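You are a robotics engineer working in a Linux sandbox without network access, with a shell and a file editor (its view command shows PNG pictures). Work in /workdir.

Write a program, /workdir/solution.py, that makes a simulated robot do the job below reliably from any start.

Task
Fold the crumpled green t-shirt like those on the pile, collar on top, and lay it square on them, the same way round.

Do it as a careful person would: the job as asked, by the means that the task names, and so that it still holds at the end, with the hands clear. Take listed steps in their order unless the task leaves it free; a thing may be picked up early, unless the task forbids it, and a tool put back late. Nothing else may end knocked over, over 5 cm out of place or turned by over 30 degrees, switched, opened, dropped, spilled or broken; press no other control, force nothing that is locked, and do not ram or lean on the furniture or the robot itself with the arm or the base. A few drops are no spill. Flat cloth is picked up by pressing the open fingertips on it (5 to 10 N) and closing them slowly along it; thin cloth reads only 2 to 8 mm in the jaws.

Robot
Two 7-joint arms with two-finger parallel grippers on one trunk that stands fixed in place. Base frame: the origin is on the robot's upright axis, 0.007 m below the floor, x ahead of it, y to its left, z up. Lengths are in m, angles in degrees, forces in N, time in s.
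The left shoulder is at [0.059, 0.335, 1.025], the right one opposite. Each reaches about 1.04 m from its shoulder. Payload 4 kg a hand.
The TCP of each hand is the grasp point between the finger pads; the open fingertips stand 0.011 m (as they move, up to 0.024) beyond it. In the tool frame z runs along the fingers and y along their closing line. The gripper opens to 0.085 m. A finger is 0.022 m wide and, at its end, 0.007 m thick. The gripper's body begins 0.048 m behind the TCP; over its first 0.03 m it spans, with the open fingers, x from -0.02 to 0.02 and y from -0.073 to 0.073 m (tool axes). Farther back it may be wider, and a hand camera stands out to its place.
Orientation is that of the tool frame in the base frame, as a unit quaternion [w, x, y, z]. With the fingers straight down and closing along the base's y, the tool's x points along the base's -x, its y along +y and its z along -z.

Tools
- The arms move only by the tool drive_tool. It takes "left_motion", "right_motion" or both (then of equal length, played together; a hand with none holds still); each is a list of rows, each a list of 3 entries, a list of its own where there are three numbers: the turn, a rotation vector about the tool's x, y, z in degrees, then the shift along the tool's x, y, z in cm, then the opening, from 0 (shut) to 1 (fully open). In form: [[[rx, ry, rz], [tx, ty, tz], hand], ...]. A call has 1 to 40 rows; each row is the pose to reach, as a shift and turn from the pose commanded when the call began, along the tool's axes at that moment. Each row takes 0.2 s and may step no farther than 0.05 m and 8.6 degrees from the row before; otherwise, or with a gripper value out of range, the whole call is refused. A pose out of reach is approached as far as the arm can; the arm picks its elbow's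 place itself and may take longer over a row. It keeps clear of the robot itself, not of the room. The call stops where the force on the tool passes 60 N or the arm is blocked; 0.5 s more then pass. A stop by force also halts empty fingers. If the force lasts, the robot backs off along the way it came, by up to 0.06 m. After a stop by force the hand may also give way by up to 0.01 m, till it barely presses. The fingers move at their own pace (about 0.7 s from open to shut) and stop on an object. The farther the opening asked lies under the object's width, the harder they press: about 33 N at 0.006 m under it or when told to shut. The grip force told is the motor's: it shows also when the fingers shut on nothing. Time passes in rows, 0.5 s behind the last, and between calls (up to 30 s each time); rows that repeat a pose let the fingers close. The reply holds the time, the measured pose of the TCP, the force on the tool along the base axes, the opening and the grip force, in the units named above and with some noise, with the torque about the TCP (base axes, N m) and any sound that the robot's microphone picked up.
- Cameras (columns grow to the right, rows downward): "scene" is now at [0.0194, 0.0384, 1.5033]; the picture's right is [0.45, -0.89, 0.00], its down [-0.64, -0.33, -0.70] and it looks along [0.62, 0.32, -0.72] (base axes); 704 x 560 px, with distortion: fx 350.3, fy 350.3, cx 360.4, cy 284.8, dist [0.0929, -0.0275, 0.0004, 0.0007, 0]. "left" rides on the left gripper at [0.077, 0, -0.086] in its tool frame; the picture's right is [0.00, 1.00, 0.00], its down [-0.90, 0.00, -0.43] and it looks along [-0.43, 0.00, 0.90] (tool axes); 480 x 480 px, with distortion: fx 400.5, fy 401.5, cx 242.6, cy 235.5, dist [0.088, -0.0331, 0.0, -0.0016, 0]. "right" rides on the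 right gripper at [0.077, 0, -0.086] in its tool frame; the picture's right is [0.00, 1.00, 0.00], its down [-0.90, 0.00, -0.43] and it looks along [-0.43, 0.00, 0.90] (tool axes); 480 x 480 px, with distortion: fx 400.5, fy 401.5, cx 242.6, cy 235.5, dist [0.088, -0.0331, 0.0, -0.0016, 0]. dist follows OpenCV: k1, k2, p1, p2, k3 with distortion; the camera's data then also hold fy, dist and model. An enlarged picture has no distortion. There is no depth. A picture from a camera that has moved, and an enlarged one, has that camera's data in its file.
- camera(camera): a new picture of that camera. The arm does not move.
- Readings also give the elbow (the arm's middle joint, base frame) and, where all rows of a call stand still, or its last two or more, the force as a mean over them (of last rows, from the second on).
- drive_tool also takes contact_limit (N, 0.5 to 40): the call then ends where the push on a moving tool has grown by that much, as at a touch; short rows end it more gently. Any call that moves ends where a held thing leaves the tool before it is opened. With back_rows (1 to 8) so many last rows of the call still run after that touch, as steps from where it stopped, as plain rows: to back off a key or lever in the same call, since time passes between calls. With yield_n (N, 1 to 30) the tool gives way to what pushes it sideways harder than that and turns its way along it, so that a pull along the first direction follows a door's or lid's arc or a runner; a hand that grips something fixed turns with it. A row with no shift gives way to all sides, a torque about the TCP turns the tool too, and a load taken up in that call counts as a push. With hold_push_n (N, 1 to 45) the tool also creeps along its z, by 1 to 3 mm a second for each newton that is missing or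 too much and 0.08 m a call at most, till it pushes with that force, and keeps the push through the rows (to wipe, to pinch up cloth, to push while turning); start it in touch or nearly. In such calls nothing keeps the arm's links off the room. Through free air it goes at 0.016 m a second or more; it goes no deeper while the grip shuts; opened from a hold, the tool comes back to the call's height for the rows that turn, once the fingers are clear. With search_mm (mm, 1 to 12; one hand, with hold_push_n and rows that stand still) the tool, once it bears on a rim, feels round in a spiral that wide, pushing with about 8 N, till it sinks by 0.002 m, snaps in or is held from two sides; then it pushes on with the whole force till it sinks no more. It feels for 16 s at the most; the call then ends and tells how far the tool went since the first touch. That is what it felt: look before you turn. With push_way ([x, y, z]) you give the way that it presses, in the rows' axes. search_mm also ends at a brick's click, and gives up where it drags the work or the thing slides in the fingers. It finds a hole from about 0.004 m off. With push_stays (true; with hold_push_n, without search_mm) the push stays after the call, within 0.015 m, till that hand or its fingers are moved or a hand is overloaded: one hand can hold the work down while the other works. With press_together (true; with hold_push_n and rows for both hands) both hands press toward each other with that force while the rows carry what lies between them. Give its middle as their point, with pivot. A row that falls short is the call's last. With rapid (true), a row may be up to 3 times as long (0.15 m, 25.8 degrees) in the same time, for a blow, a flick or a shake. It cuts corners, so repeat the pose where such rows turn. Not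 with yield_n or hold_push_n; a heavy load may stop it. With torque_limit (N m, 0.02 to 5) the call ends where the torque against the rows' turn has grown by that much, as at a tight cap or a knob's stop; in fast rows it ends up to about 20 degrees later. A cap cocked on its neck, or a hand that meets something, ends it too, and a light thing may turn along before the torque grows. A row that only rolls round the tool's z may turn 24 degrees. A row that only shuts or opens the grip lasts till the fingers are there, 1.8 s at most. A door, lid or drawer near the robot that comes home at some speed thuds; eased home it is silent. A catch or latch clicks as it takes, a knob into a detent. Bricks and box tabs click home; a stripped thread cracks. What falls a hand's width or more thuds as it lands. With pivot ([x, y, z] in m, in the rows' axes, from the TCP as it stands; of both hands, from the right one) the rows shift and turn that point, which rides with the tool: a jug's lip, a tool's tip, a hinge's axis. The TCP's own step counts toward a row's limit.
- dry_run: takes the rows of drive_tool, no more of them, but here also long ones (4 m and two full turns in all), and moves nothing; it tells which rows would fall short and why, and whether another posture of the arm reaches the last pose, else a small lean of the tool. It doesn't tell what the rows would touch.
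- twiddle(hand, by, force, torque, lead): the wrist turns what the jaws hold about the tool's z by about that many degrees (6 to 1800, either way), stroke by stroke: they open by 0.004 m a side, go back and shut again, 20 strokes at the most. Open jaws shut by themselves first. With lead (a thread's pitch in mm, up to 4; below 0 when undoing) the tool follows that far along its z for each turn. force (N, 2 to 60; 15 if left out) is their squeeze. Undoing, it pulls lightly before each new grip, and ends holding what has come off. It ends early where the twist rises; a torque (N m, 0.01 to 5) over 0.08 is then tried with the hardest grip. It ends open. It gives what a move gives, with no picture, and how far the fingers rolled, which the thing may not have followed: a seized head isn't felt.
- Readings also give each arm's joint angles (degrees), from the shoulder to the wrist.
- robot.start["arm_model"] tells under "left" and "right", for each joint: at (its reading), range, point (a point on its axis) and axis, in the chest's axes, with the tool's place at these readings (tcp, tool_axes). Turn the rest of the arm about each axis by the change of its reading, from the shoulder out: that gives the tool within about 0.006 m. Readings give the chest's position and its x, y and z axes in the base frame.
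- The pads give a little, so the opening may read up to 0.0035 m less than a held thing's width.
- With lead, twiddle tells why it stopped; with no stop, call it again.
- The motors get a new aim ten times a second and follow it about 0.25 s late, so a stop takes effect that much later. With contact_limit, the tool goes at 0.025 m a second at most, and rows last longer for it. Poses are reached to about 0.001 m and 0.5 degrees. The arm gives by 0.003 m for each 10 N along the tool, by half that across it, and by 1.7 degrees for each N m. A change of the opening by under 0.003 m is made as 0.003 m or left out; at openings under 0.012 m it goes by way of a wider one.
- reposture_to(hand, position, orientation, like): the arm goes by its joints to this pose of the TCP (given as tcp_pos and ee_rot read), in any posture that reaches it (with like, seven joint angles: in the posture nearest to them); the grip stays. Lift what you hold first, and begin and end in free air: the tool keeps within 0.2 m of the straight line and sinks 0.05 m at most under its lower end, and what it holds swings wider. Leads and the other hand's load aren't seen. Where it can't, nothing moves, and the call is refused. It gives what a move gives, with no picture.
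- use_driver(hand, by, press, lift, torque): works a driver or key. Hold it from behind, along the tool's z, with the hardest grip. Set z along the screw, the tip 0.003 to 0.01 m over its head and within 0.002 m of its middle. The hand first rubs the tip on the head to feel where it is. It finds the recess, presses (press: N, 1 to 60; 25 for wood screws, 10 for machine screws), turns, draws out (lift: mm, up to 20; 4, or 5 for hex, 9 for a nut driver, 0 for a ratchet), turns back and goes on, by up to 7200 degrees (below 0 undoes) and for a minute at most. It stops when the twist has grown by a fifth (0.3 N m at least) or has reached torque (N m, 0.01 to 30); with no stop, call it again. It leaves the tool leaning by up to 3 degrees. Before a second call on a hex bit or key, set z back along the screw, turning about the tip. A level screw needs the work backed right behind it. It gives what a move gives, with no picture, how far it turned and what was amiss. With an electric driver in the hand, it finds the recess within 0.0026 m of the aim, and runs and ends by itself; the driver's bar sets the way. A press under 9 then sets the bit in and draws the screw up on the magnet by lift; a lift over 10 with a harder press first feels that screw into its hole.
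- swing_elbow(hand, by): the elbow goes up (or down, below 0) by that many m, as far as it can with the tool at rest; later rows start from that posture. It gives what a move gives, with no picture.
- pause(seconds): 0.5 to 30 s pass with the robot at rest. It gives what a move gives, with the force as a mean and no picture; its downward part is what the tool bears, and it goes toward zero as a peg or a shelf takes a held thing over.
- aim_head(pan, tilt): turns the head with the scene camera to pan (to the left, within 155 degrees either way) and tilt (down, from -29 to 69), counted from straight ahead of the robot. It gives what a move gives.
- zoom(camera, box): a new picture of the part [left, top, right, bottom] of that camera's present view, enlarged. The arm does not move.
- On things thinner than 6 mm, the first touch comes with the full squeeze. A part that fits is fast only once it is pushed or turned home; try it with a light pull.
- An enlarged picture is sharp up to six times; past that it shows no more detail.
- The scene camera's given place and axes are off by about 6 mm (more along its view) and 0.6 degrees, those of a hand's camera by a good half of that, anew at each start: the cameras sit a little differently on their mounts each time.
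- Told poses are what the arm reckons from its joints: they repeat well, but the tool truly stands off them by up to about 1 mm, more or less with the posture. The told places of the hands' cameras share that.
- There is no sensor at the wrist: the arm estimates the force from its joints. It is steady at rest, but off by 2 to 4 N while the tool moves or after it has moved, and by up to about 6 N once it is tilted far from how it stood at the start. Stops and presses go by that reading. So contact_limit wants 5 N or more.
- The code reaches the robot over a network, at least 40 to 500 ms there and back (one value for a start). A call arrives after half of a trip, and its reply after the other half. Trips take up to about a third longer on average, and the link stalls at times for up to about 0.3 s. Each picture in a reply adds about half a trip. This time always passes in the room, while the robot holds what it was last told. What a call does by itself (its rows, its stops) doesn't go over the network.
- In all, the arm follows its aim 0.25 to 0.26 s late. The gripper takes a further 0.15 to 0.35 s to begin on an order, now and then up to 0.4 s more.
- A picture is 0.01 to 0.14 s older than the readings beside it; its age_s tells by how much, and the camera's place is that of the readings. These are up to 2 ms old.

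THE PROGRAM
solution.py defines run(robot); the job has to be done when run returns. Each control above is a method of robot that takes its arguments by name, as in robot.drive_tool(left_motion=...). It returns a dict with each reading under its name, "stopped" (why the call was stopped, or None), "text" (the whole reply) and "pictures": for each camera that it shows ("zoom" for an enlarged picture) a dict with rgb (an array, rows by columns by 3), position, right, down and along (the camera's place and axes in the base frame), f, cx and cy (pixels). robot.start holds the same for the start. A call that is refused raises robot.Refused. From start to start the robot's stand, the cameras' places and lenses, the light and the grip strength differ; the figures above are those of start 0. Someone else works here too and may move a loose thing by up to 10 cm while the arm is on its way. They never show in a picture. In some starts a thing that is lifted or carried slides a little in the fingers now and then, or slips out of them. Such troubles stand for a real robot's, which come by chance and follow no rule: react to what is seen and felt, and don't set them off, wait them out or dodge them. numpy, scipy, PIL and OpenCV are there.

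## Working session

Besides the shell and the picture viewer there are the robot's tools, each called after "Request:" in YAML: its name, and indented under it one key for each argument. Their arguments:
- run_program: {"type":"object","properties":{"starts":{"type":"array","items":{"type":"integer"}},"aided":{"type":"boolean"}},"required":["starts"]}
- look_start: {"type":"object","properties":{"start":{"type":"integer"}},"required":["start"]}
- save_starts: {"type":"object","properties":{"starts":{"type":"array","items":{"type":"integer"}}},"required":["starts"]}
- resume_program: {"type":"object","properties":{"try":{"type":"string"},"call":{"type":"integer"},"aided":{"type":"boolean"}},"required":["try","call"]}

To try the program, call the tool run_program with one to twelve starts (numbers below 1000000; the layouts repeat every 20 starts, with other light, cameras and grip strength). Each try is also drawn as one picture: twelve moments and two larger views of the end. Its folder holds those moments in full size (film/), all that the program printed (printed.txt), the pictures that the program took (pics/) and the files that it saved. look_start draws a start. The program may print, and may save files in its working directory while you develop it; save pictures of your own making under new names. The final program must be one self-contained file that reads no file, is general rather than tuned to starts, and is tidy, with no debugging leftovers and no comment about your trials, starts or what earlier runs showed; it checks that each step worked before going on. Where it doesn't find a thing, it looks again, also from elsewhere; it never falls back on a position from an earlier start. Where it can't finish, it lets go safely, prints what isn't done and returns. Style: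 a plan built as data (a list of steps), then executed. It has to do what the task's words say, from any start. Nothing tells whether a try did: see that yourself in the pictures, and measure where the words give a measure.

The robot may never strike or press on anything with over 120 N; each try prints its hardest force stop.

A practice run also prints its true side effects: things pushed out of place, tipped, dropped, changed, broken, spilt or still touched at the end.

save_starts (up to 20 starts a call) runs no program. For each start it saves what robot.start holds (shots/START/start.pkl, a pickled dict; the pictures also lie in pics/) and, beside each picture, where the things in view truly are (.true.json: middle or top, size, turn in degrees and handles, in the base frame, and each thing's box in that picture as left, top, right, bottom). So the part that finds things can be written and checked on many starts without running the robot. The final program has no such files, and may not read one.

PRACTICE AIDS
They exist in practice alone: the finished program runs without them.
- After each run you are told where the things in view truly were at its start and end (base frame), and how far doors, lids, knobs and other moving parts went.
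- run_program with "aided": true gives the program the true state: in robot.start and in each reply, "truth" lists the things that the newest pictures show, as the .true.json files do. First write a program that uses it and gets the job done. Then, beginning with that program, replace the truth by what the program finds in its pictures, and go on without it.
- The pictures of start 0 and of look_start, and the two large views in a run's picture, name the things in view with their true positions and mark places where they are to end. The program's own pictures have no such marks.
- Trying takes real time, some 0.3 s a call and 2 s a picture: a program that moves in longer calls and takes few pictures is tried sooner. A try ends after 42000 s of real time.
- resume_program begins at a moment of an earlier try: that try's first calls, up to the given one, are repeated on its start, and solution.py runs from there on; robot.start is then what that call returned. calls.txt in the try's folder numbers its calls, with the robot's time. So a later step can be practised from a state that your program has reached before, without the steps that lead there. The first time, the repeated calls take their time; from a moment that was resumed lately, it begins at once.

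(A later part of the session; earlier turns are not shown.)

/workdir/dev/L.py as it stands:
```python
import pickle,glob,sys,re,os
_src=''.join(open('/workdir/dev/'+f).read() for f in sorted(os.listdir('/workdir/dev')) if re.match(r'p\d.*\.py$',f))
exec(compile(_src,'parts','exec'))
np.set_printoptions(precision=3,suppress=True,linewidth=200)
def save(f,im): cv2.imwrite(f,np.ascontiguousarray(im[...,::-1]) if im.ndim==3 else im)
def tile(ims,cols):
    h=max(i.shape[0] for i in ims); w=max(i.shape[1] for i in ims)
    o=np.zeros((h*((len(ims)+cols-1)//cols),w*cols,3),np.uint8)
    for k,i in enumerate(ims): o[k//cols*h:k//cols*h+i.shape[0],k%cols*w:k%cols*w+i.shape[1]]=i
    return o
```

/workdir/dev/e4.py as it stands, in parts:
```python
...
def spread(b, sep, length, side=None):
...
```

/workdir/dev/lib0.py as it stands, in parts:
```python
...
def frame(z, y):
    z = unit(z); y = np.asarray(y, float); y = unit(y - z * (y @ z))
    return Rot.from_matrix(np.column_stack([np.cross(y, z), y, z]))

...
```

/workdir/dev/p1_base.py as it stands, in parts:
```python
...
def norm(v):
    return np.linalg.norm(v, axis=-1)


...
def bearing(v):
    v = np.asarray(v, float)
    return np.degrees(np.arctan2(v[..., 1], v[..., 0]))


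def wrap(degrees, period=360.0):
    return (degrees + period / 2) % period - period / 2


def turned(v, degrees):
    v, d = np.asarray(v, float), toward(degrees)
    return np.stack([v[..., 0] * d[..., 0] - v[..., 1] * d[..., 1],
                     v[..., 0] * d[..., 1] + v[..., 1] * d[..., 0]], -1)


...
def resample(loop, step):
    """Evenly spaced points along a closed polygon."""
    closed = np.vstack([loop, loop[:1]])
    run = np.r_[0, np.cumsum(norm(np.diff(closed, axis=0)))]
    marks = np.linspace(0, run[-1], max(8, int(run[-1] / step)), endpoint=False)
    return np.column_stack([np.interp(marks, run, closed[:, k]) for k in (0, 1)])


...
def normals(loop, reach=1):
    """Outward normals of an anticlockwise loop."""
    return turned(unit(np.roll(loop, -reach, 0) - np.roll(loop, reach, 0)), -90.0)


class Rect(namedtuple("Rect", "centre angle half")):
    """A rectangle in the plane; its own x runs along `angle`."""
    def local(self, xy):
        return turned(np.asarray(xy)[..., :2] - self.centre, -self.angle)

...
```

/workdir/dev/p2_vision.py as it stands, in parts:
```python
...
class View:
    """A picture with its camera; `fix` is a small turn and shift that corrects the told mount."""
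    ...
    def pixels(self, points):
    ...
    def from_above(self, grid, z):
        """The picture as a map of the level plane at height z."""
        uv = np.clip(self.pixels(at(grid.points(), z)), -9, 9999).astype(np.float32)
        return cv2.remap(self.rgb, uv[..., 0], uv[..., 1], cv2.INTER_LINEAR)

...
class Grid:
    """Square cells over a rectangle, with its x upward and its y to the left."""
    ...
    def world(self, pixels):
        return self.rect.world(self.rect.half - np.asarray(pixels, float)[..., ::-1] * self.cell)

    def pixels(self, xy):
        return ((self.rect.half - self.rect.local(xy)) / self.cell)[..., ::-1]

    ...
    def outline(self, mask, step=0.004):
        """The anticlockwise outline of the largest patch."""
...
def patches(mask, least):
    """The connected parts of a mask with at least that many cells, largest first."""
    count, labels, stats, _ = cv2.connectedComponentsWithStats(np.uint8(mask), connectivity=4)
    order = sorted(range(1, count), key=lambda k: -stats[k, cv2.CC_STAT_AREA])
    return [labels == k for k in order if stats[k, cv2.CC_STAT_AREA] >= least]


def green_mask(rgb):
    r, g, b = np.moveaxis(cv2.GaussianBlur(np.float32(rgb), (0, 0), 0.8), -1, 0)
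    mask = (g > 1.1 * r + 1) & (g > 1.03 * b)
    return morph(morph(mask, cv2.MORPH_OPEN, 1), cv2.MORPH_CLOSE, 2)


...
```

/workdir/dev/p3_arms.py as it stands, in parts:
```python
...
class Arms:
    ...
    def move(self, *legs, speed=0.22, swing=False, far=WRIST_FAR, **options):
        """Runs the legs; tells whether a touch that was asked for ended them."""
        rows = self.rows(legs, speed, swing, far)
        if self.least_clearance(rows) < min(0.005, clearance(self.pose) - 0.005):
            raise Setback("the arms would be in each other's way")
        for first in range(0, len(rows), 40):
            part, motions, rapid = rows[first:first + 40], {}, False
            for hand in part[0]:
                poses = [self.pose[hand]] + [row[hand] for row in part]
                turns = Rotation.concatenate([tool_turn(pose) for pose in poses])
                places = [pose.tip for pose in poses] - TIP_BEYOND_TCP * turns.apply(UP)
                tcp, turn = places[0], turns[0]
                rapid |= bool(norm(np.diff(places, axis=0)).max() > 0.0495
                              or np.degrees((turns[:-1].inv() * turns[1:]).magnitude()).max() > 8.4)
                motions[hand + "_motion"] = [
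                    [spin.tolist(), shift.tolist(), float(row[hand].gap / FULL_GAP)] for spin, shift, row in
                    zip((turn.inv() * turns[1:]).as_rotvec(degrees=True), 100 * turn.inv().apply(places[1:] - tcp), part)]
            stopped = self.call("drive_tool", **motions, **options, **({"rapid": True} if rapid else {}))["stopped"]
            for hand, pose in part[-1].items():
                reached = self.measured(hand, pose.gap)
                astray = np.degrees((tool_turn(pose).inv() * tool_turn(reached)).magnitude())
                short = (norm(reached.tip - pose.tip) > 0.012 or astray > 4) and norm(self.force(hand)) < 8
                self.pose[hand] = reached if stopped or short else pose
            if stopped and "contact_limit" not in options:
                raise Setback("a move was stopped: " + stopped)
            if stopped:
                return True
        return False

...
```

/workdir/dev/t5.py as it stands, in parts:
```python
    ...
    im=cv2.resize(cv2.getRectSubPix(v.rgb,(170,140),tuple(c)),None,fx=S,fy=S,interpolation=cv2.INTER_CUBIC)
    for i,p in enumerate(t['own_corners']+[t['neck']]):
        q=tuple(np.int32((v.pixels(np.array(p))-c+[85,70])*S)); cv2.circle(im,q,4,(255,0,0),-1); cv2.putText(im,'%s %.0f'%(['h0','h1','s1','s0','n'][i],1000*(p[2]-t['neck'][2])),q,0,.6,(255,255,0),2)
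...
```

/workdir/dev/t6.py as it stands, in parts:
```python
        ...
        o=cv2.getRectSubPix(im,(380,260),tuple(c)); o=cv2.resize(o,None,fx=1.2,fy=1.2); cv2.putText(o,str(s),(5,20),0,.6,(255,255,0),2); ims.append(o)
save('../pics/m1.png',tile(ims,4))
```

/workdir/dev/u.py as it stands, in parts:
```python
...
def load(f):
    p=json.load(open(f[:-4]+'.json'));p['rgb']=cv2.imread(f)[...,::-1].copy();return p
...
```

View /workdir/pics/m1.png

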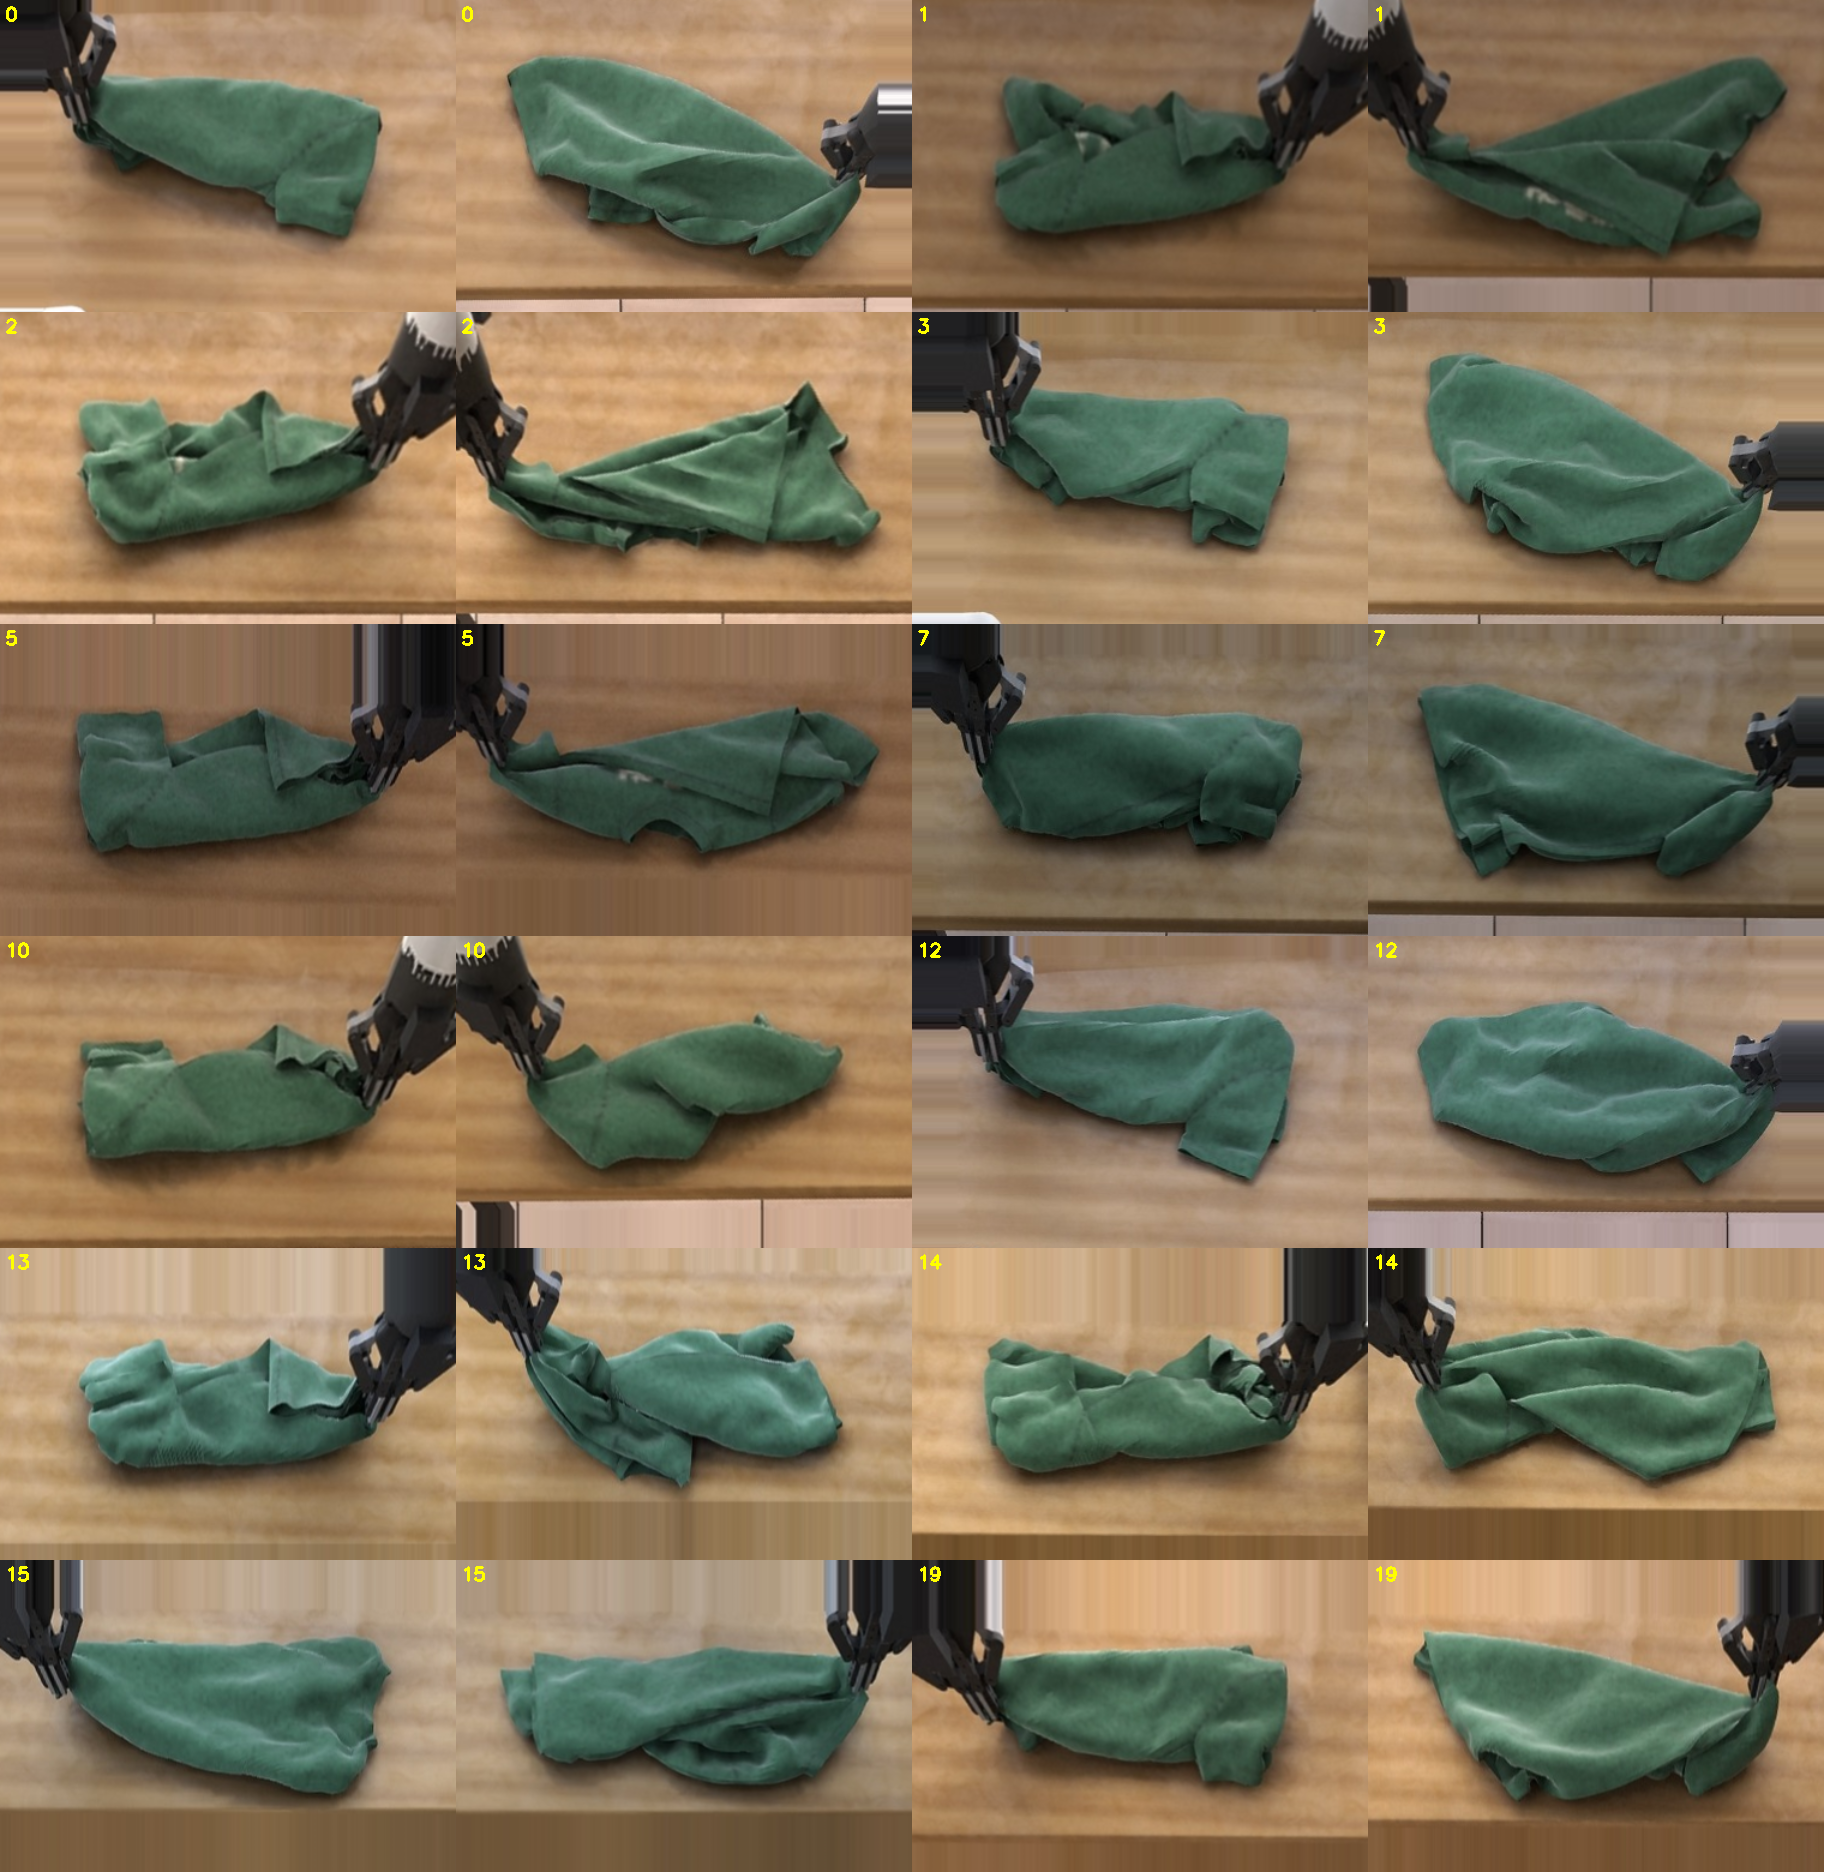

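```bash
cd /workdir/runs; for s in 0 3 14; do echo == $s; grep survey 007_start$s/log.txt | cut -c1-40; grep -v truth 007_start$s/log.txt | sed -E 's/ j \[.*//; s/drive_tool //; s/ +/ /g' | grep -v "err mm" | awk '/^#/{printf "\n%s",$0;next}{printf " |%s",$0}' | grep -B1 hold_push | grep -v '^--' | cut -c1-280; done
```

```text
== 0
survey 0.7469596547712815 0.787902502659
#20 t=50 rows 2 real 15 sim 1.2  | l [0.615 0.265 0.751] hd -7 ln 0 w 0.0454 F [-0.2, 0.5, 2.9] g 0.6
#21 t=53 rows 3 real 42 sim 2.6 {'hold_push_n': 7}  | l [0.616 0.265 0.752] hd -7 ln 1 w 0.0040 F [0.8, -0.3, 6.2] g 33.1
#25 t=67 rows 2 real 19 sim 1.1  | r [0.586 0.452 0.759] hd 56 ln 43 w 0.0457 F [3.4, 0.5, 3.1] g 0.5
#26 t=70 rows 3 real 61 sim 3.1 {'hold_push_n': 7}  | r [0.592 0.46 0.759] hd 56 ln 43 w 0.0032 F [1.6, -0.4, 7.8] g 33.0
#32 t=86 rows 2 real 17 sim 1.1  | l [0.441 0.598 0.747] hd 35 ln 0 w 0.0446 F [1.3, -1.7, 4.2] g 0.5
#33 t=88 rows 3 real 29 sim 2.0 {'hold_push_n': 7}  | l [0.443 0.598 0.749] hd 35 ln 0 w 0.0040 F [3.3, -2.6, 7.3] g 32.8 |spread [-0.032 0.104] 55.0 -1.0 36.269736350405566
== 3
survey 0.7458287207278886 0.785383807181
#20 t=52 rows 2 real 13 sim 1.2  | l [0.59 0.314 0.749] hd -2 ln 0 w 0.0455 F [-1.4, -1.1, 2.8] g 0.3
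#21 t=54 rows 3 real 33 sim 2.0 {'hold_push_n': 7}  | l [0.592 0.315 0.75 ] hd -2 ln 1 w 0.0040 F [-0.9, 0.6, 8.2] g 37.3
#25 t=69 rows 4 real 22 sim 1.5  | r [0.599 0.477 0.757] hd 56 ln 50 w 0.0449 F [-1.2, -0.8, 8.2] g 0.7
#26 t=71 rows 3 real 36 sim 2.2 {'hold_push_n': 7}  | r [0.599 0.479 0.758] hd 56 ln 50 w 0.0033 F [-1.4, -0.1, 10.3] g 36.6
#32 t=88 rows 2 real 15 sim 1.1  | l [0.476 0.611 0.746] hd 34 ln 0 w 0.0460 F [-1.3, -1.5, 8.2] g 2.2
#33 t=92 rows 3 real 61 sim 3.9 {'hold_push_n': 7}  | l [0.477 0.611 0.749] hd 34 ln 0 w 0.0044 F [1.5, -2.2, 6.6] g 36.9 |spread [-0.032 0.12 ] 55.0 -1.0 38.622650151931026
== 14
survey 0.7493517185607902 0.7871 Rect(ce
#20 t=47 rows 2 real 12 sim 1.1  | r [ 0.622 -0.041 0.752] hd 27 ln 0 w 0.0454 F [0.5, 0.4, 3.1] g 0.1
#21 t=50 rows 3 real 47 sim 2.7 {'hold_push_n': 7}  | r [ 0.623 -0.041 0.753] hd 27 ln 0 w 0.0035 F [1.2, -1.6, 7.6] g 33.6
#25 t=63 rows 2 real 19 sim 1.1  | l [0.707 0.113 0.752] hd -19 ln 0 w 0.0451 F [0.2, -0.1, 3.2] g 1.6
#26 t=67 rows 3 real 74 sim 3.7 {'hold_push_n': 7}  | l [0.708 0.111 0.754] hd -19 ln 0 w 0.0029 F [0.6, -1.5, 7.0] g 34.2
#32 t=84 rows 2 real 15 sim 1.2  | r [ 0.614 -0.092 0.751] hd 23 ln 0 w 0.0454 F [-1.7, -0.3, 6.0] g 0.8
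#33 t=86 rows 3 real 33 sim 2.0 {'hold_push_n': 7}  | r [ 0.615 -0.089 0.753] hd 24 ln 1 w 0.0038 F [0.7, 2.2, 7.5] g 33.5 |spread [-0.232 0.068] 90.0 1.0 24.846931771650084
#41 t=108 rows 2 real 11 sim 1.0  | l [0.534 0.201 0.751] hd -16 ln 0 w 0.0464 F [-2.1, -0.6, 9.0] g 2.6 | r [0.763 0.03 0.752] hd 27 ln 13 w 0.0448 F [0.6, -0.5, 2.1] g 0.3
#42 t=114 rows 3 real 87 sim 6.1 {'hold_push_n': 7}  | l [0.535 0.201 0.754] hd -16 ln 0 w 0.0032 F [-0.7, -1.2, 6.4] g 34.1 | r [0.766 0.031 0.754] hd 27 ln 13 w 0.0067 F [1.7, 0.5, 7.2] g 3.1 |spread [-0.232 0.068] 90.0 1.0 28.8
#50 t=135 rows 2 real 5 sim 1.1  | l [0.842 0.128 0.752] hd -14 ln 16 w 0.0451 F [0.4, 1.3, 4.2] g 0.8 | r [ 0.814 -0.135 0.75 ] hd 15 ln 11 w 0.0461 F [-1.2, -0.4, 7.2] g 1.5
#51 t=138 rows 3 real 22 sim 3.5 {'hold_push_n': 7}  | l [0.843 0.125 0.754] hd -15 ln 16 w 0.0029 F [0.8, -3.0, 7.8] g 33.5 | r [ 0.813 -0.132 0.753] hd 15 ln 11 w 0.0035 F [0.5, 2.5, 7.3] g 33.2 |spread [-0.132 0.288] 30.0 1.0 40.135515309255176
```

```bash
cd /workdir/dev; cat > p2b_shirt.py <<'E'

# ---------------------------------------------------------------- the shirt's shape

# The flat shirt in its own frame: x toward the collar, 0 at the two points of the neck.
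NECK, SLEEVE, CUFF, ARMPIT, HEM = np.array([[0.0, 0.054], [-0.123, 0.248], [-0.204, 0.189],
                                            [-0.197, 0.153], [-0.43, 0.157]])
MIRROR = np.array([1.0, -1.0])
HALF_PATTERN = np.array([[-0.021, 0.01], [-0.014, 0.034], NECK, [-0.022, 0.086], SLEEVE, CUFF, ARMPIT, HEM])
PATTERN = np.vstack([HALF_PATTERN, HALF_PATTERN[::-1] * MIRROR])
CHEST = Rect(np.array([-0.11, 0.0]), 0.0, np.array([0.06, 0.08]))

Match = namedtuple("Match", "frame score")


class Pattern:
    """An outline that can be looked for in what is seen, also where only a part of it lies open."""

    def __init__(self, polygon, corners):
        self.polygon = polygon
        self.loop = resample(polygon, 0.004)
        self.normals = normals(self.loop, 3)
        self.grid = Grid(Rect(np.array([-0.2, 0.0]), 0.0, np.array([0.4, 0.4])), 0.004)
        self.nearest = cKDTree(self.loop).query(self.grid.points())[1]
        self.flanks = (cKDTree(self.loop).query(corners)[1][:, None, None]
                       + np.array([[-1], [1]]) * np.array([3, 5, 7])) % len(self.loop)

    def compare(self, points, facing, slack):
        """For points in the pattern's frame: how far outside they lie, its normal, and their agreement."""
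        cell = np.clip(np.int32(self.grid.pixels(points) + 0.5), 0, self.grid.shape[0] - 1)
        index = self.nearest[cell[..., 1], cell[..., 0]]
        away, normal = points - self.loop[index], self.normals[index]
        agree = np.exp(-0.5 * (norm(away) / slack) ** 2 + 8 * (np.sum(facing * normal, -1) - 1))
        return np.sum(away * normal, -1), normal, agree

    def settle(self, points, facing, centres, angles, weights=1.0):
        """Moves trial frames till the edges that agree with the pattern lie on it."""
        for slack in (0.016, 0.012, 0.009, 0.007):
            own = turned(points - centres[:, None], -angles[:, None])
            outside, normal, agree = self.compare(own, turned(facing, -angles[:, None]), slack)
            agree = agree * weights + 1e-9
            pivot = np.sum(own * agree[..., None], 1) / agree.sum(1)[:, None]
            lever = np.sum(turned(own - pivot[:, None], 90.0) * normal, -1) / 0.1
            slopes = np.concatenate([normal, lever[..., None]], -1)
            weighted = np.swapaxes(slopes * agree[..., None], 1, 2)
            step = np.linalg.solve(weighted @ slopes + 0.3 * np.eye(3), weighted @ outside[..., None])[..., 0]
            turn = np.degrees(step[:, 2] / 0.1)
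            centres = centres + turned(pivot + step[:, :2] - turned(pivot, turn), angles)
            angles = angles + turn
        return centres, angles

    def find(self, outline):
        """The frame in which most of the outline, and of its corners, is the pattern's; the score is in m."""
        points, facing = outline[::2], normals(outline, 3)[::2]
        own, own_facing = self.loop[::2], self.normals[::2]
        differences = bearing(facing)[:, None] - bearing(own_facing)
        low, cell, size = points.mean(0) - 0.48, 0.012, 80
        centres, angles = [], np.arange(0.0, 360.0, 4.0)
        for angle in angles:
            i, j = np.nonzero(np.abs(wrap(differences - angle)) < 14)
            cells = np.clip(np.int32((points[i] - turned(own[j], angle) - low) / cell + 0.5), 0, size - 1)
            votes = np.bincount(cells @ [size, 1], minlength=size * size).reshape(size, size)
            votes = cv2.GaussianBlur(np.float32(votes), (3, 3), 0.7)
            peaks = votes * (votes >= cv2.dilate(votes, np.ones((5, 5))))
            centres += [low + cell * np.array(divmod(k, size)) for k in np.argpartition(-peaks.ravel(), 3)[:3]]
        centres, angles = self.settle(points, facing, np.array(centres), np.repeat(angles, 3))
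        outside, _, agree = self.compare(turned(points - centres[:, None], -angles[:, None]),
                                         turned(facing, -angles[:, None]), 0.007)
        flanks = centres[:, None, None, None] + turned(self.loop[self.flanks], angles[:, None, None, None])
        gaps, index = cKDTree(outline).query(flanks)
        alike = np.sum(normals(outline, 3)[index] * turned(self.normals[self.flanks], angles[:, None, None, None]), -1)
        corners = np.exp(-0.5 * (gaps / 0.009) ** 2 + 6 * (alike - 1)).mean(-1).min(-1).sum(-1)
        scores = 0.008 * (agree.sum(1) - np.clip((outside - 0.012) / 0.05, 0, 1).sum(1)) + 0.1 * corners
        best = np.argmax(scores)
        return Match(Rect(centres[best], wrap(angles[best]), None), scores[best])

    def near(self, outline, frame, spot, reach=0.08):
        """The frame that fits the outline best around one spot of the pattern."""
        weights = np.exp(-0.5 * (norm(frame.local(outline) - spot) / reach) ** 2)
        centres, angles = self.settle(outline, normals(outline, 3), frame.centre[None], np.array([frame.angle]), weights)
        return Rect(centres[0], angles[0], None)


def both_sides(*points):
    return np.array([point * flip for point in points for flip in (1.0, MIRROR)])


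SHIRT = Pattern(PATTERN, both_sides(NECK, SLEEVE, CUFF, ARMPIT, HEM))

E
cat > t7.py <<'E'
from L import *
import time
ims=[]
for f in sorted(glob.glob('../runs/007_start*/k*spread.pkl')):
    pic,fix,rect,z,T=pickle.load(open(f,'rb'))
    t=T['shirt']; oc=np.array(t['own_corners'])
    v=View(pic,fix); g=Grid(Rect(*rect),0.0015); m=patches(green_mask(v.from_above(g,z+.004)),1000)[0]; o=g.outline(m)
    t0=time.time(); M=SHIRT.find(o); dt=time.time()-t0
    g=Grid(Rect(o.mean(0),g.rect.angle,np.array([.27,.3])),0.0016); im=v.from_above(g,z+.004)
    cv2.polylines(im,[np.int32(g.pixels(M.frame.world(PATTERN)))],True,(255,255,255),1)
    for i,p in enumerate(oc): cv2.circle(im,tuple(np.int32(g.pixels(p))),4,(255,0,0) if i<2 else (0,0,255),-1)
    cv2.putText(im,'%s %.2f %.2fs'%(f[17:24],M.score,dt),(5,20),0,.6,(255,255,0),2)
    ims.append(im)
save('../pics/m1.png',tile(ims,5))
E
python t7.py
```

```text
(no output)
```

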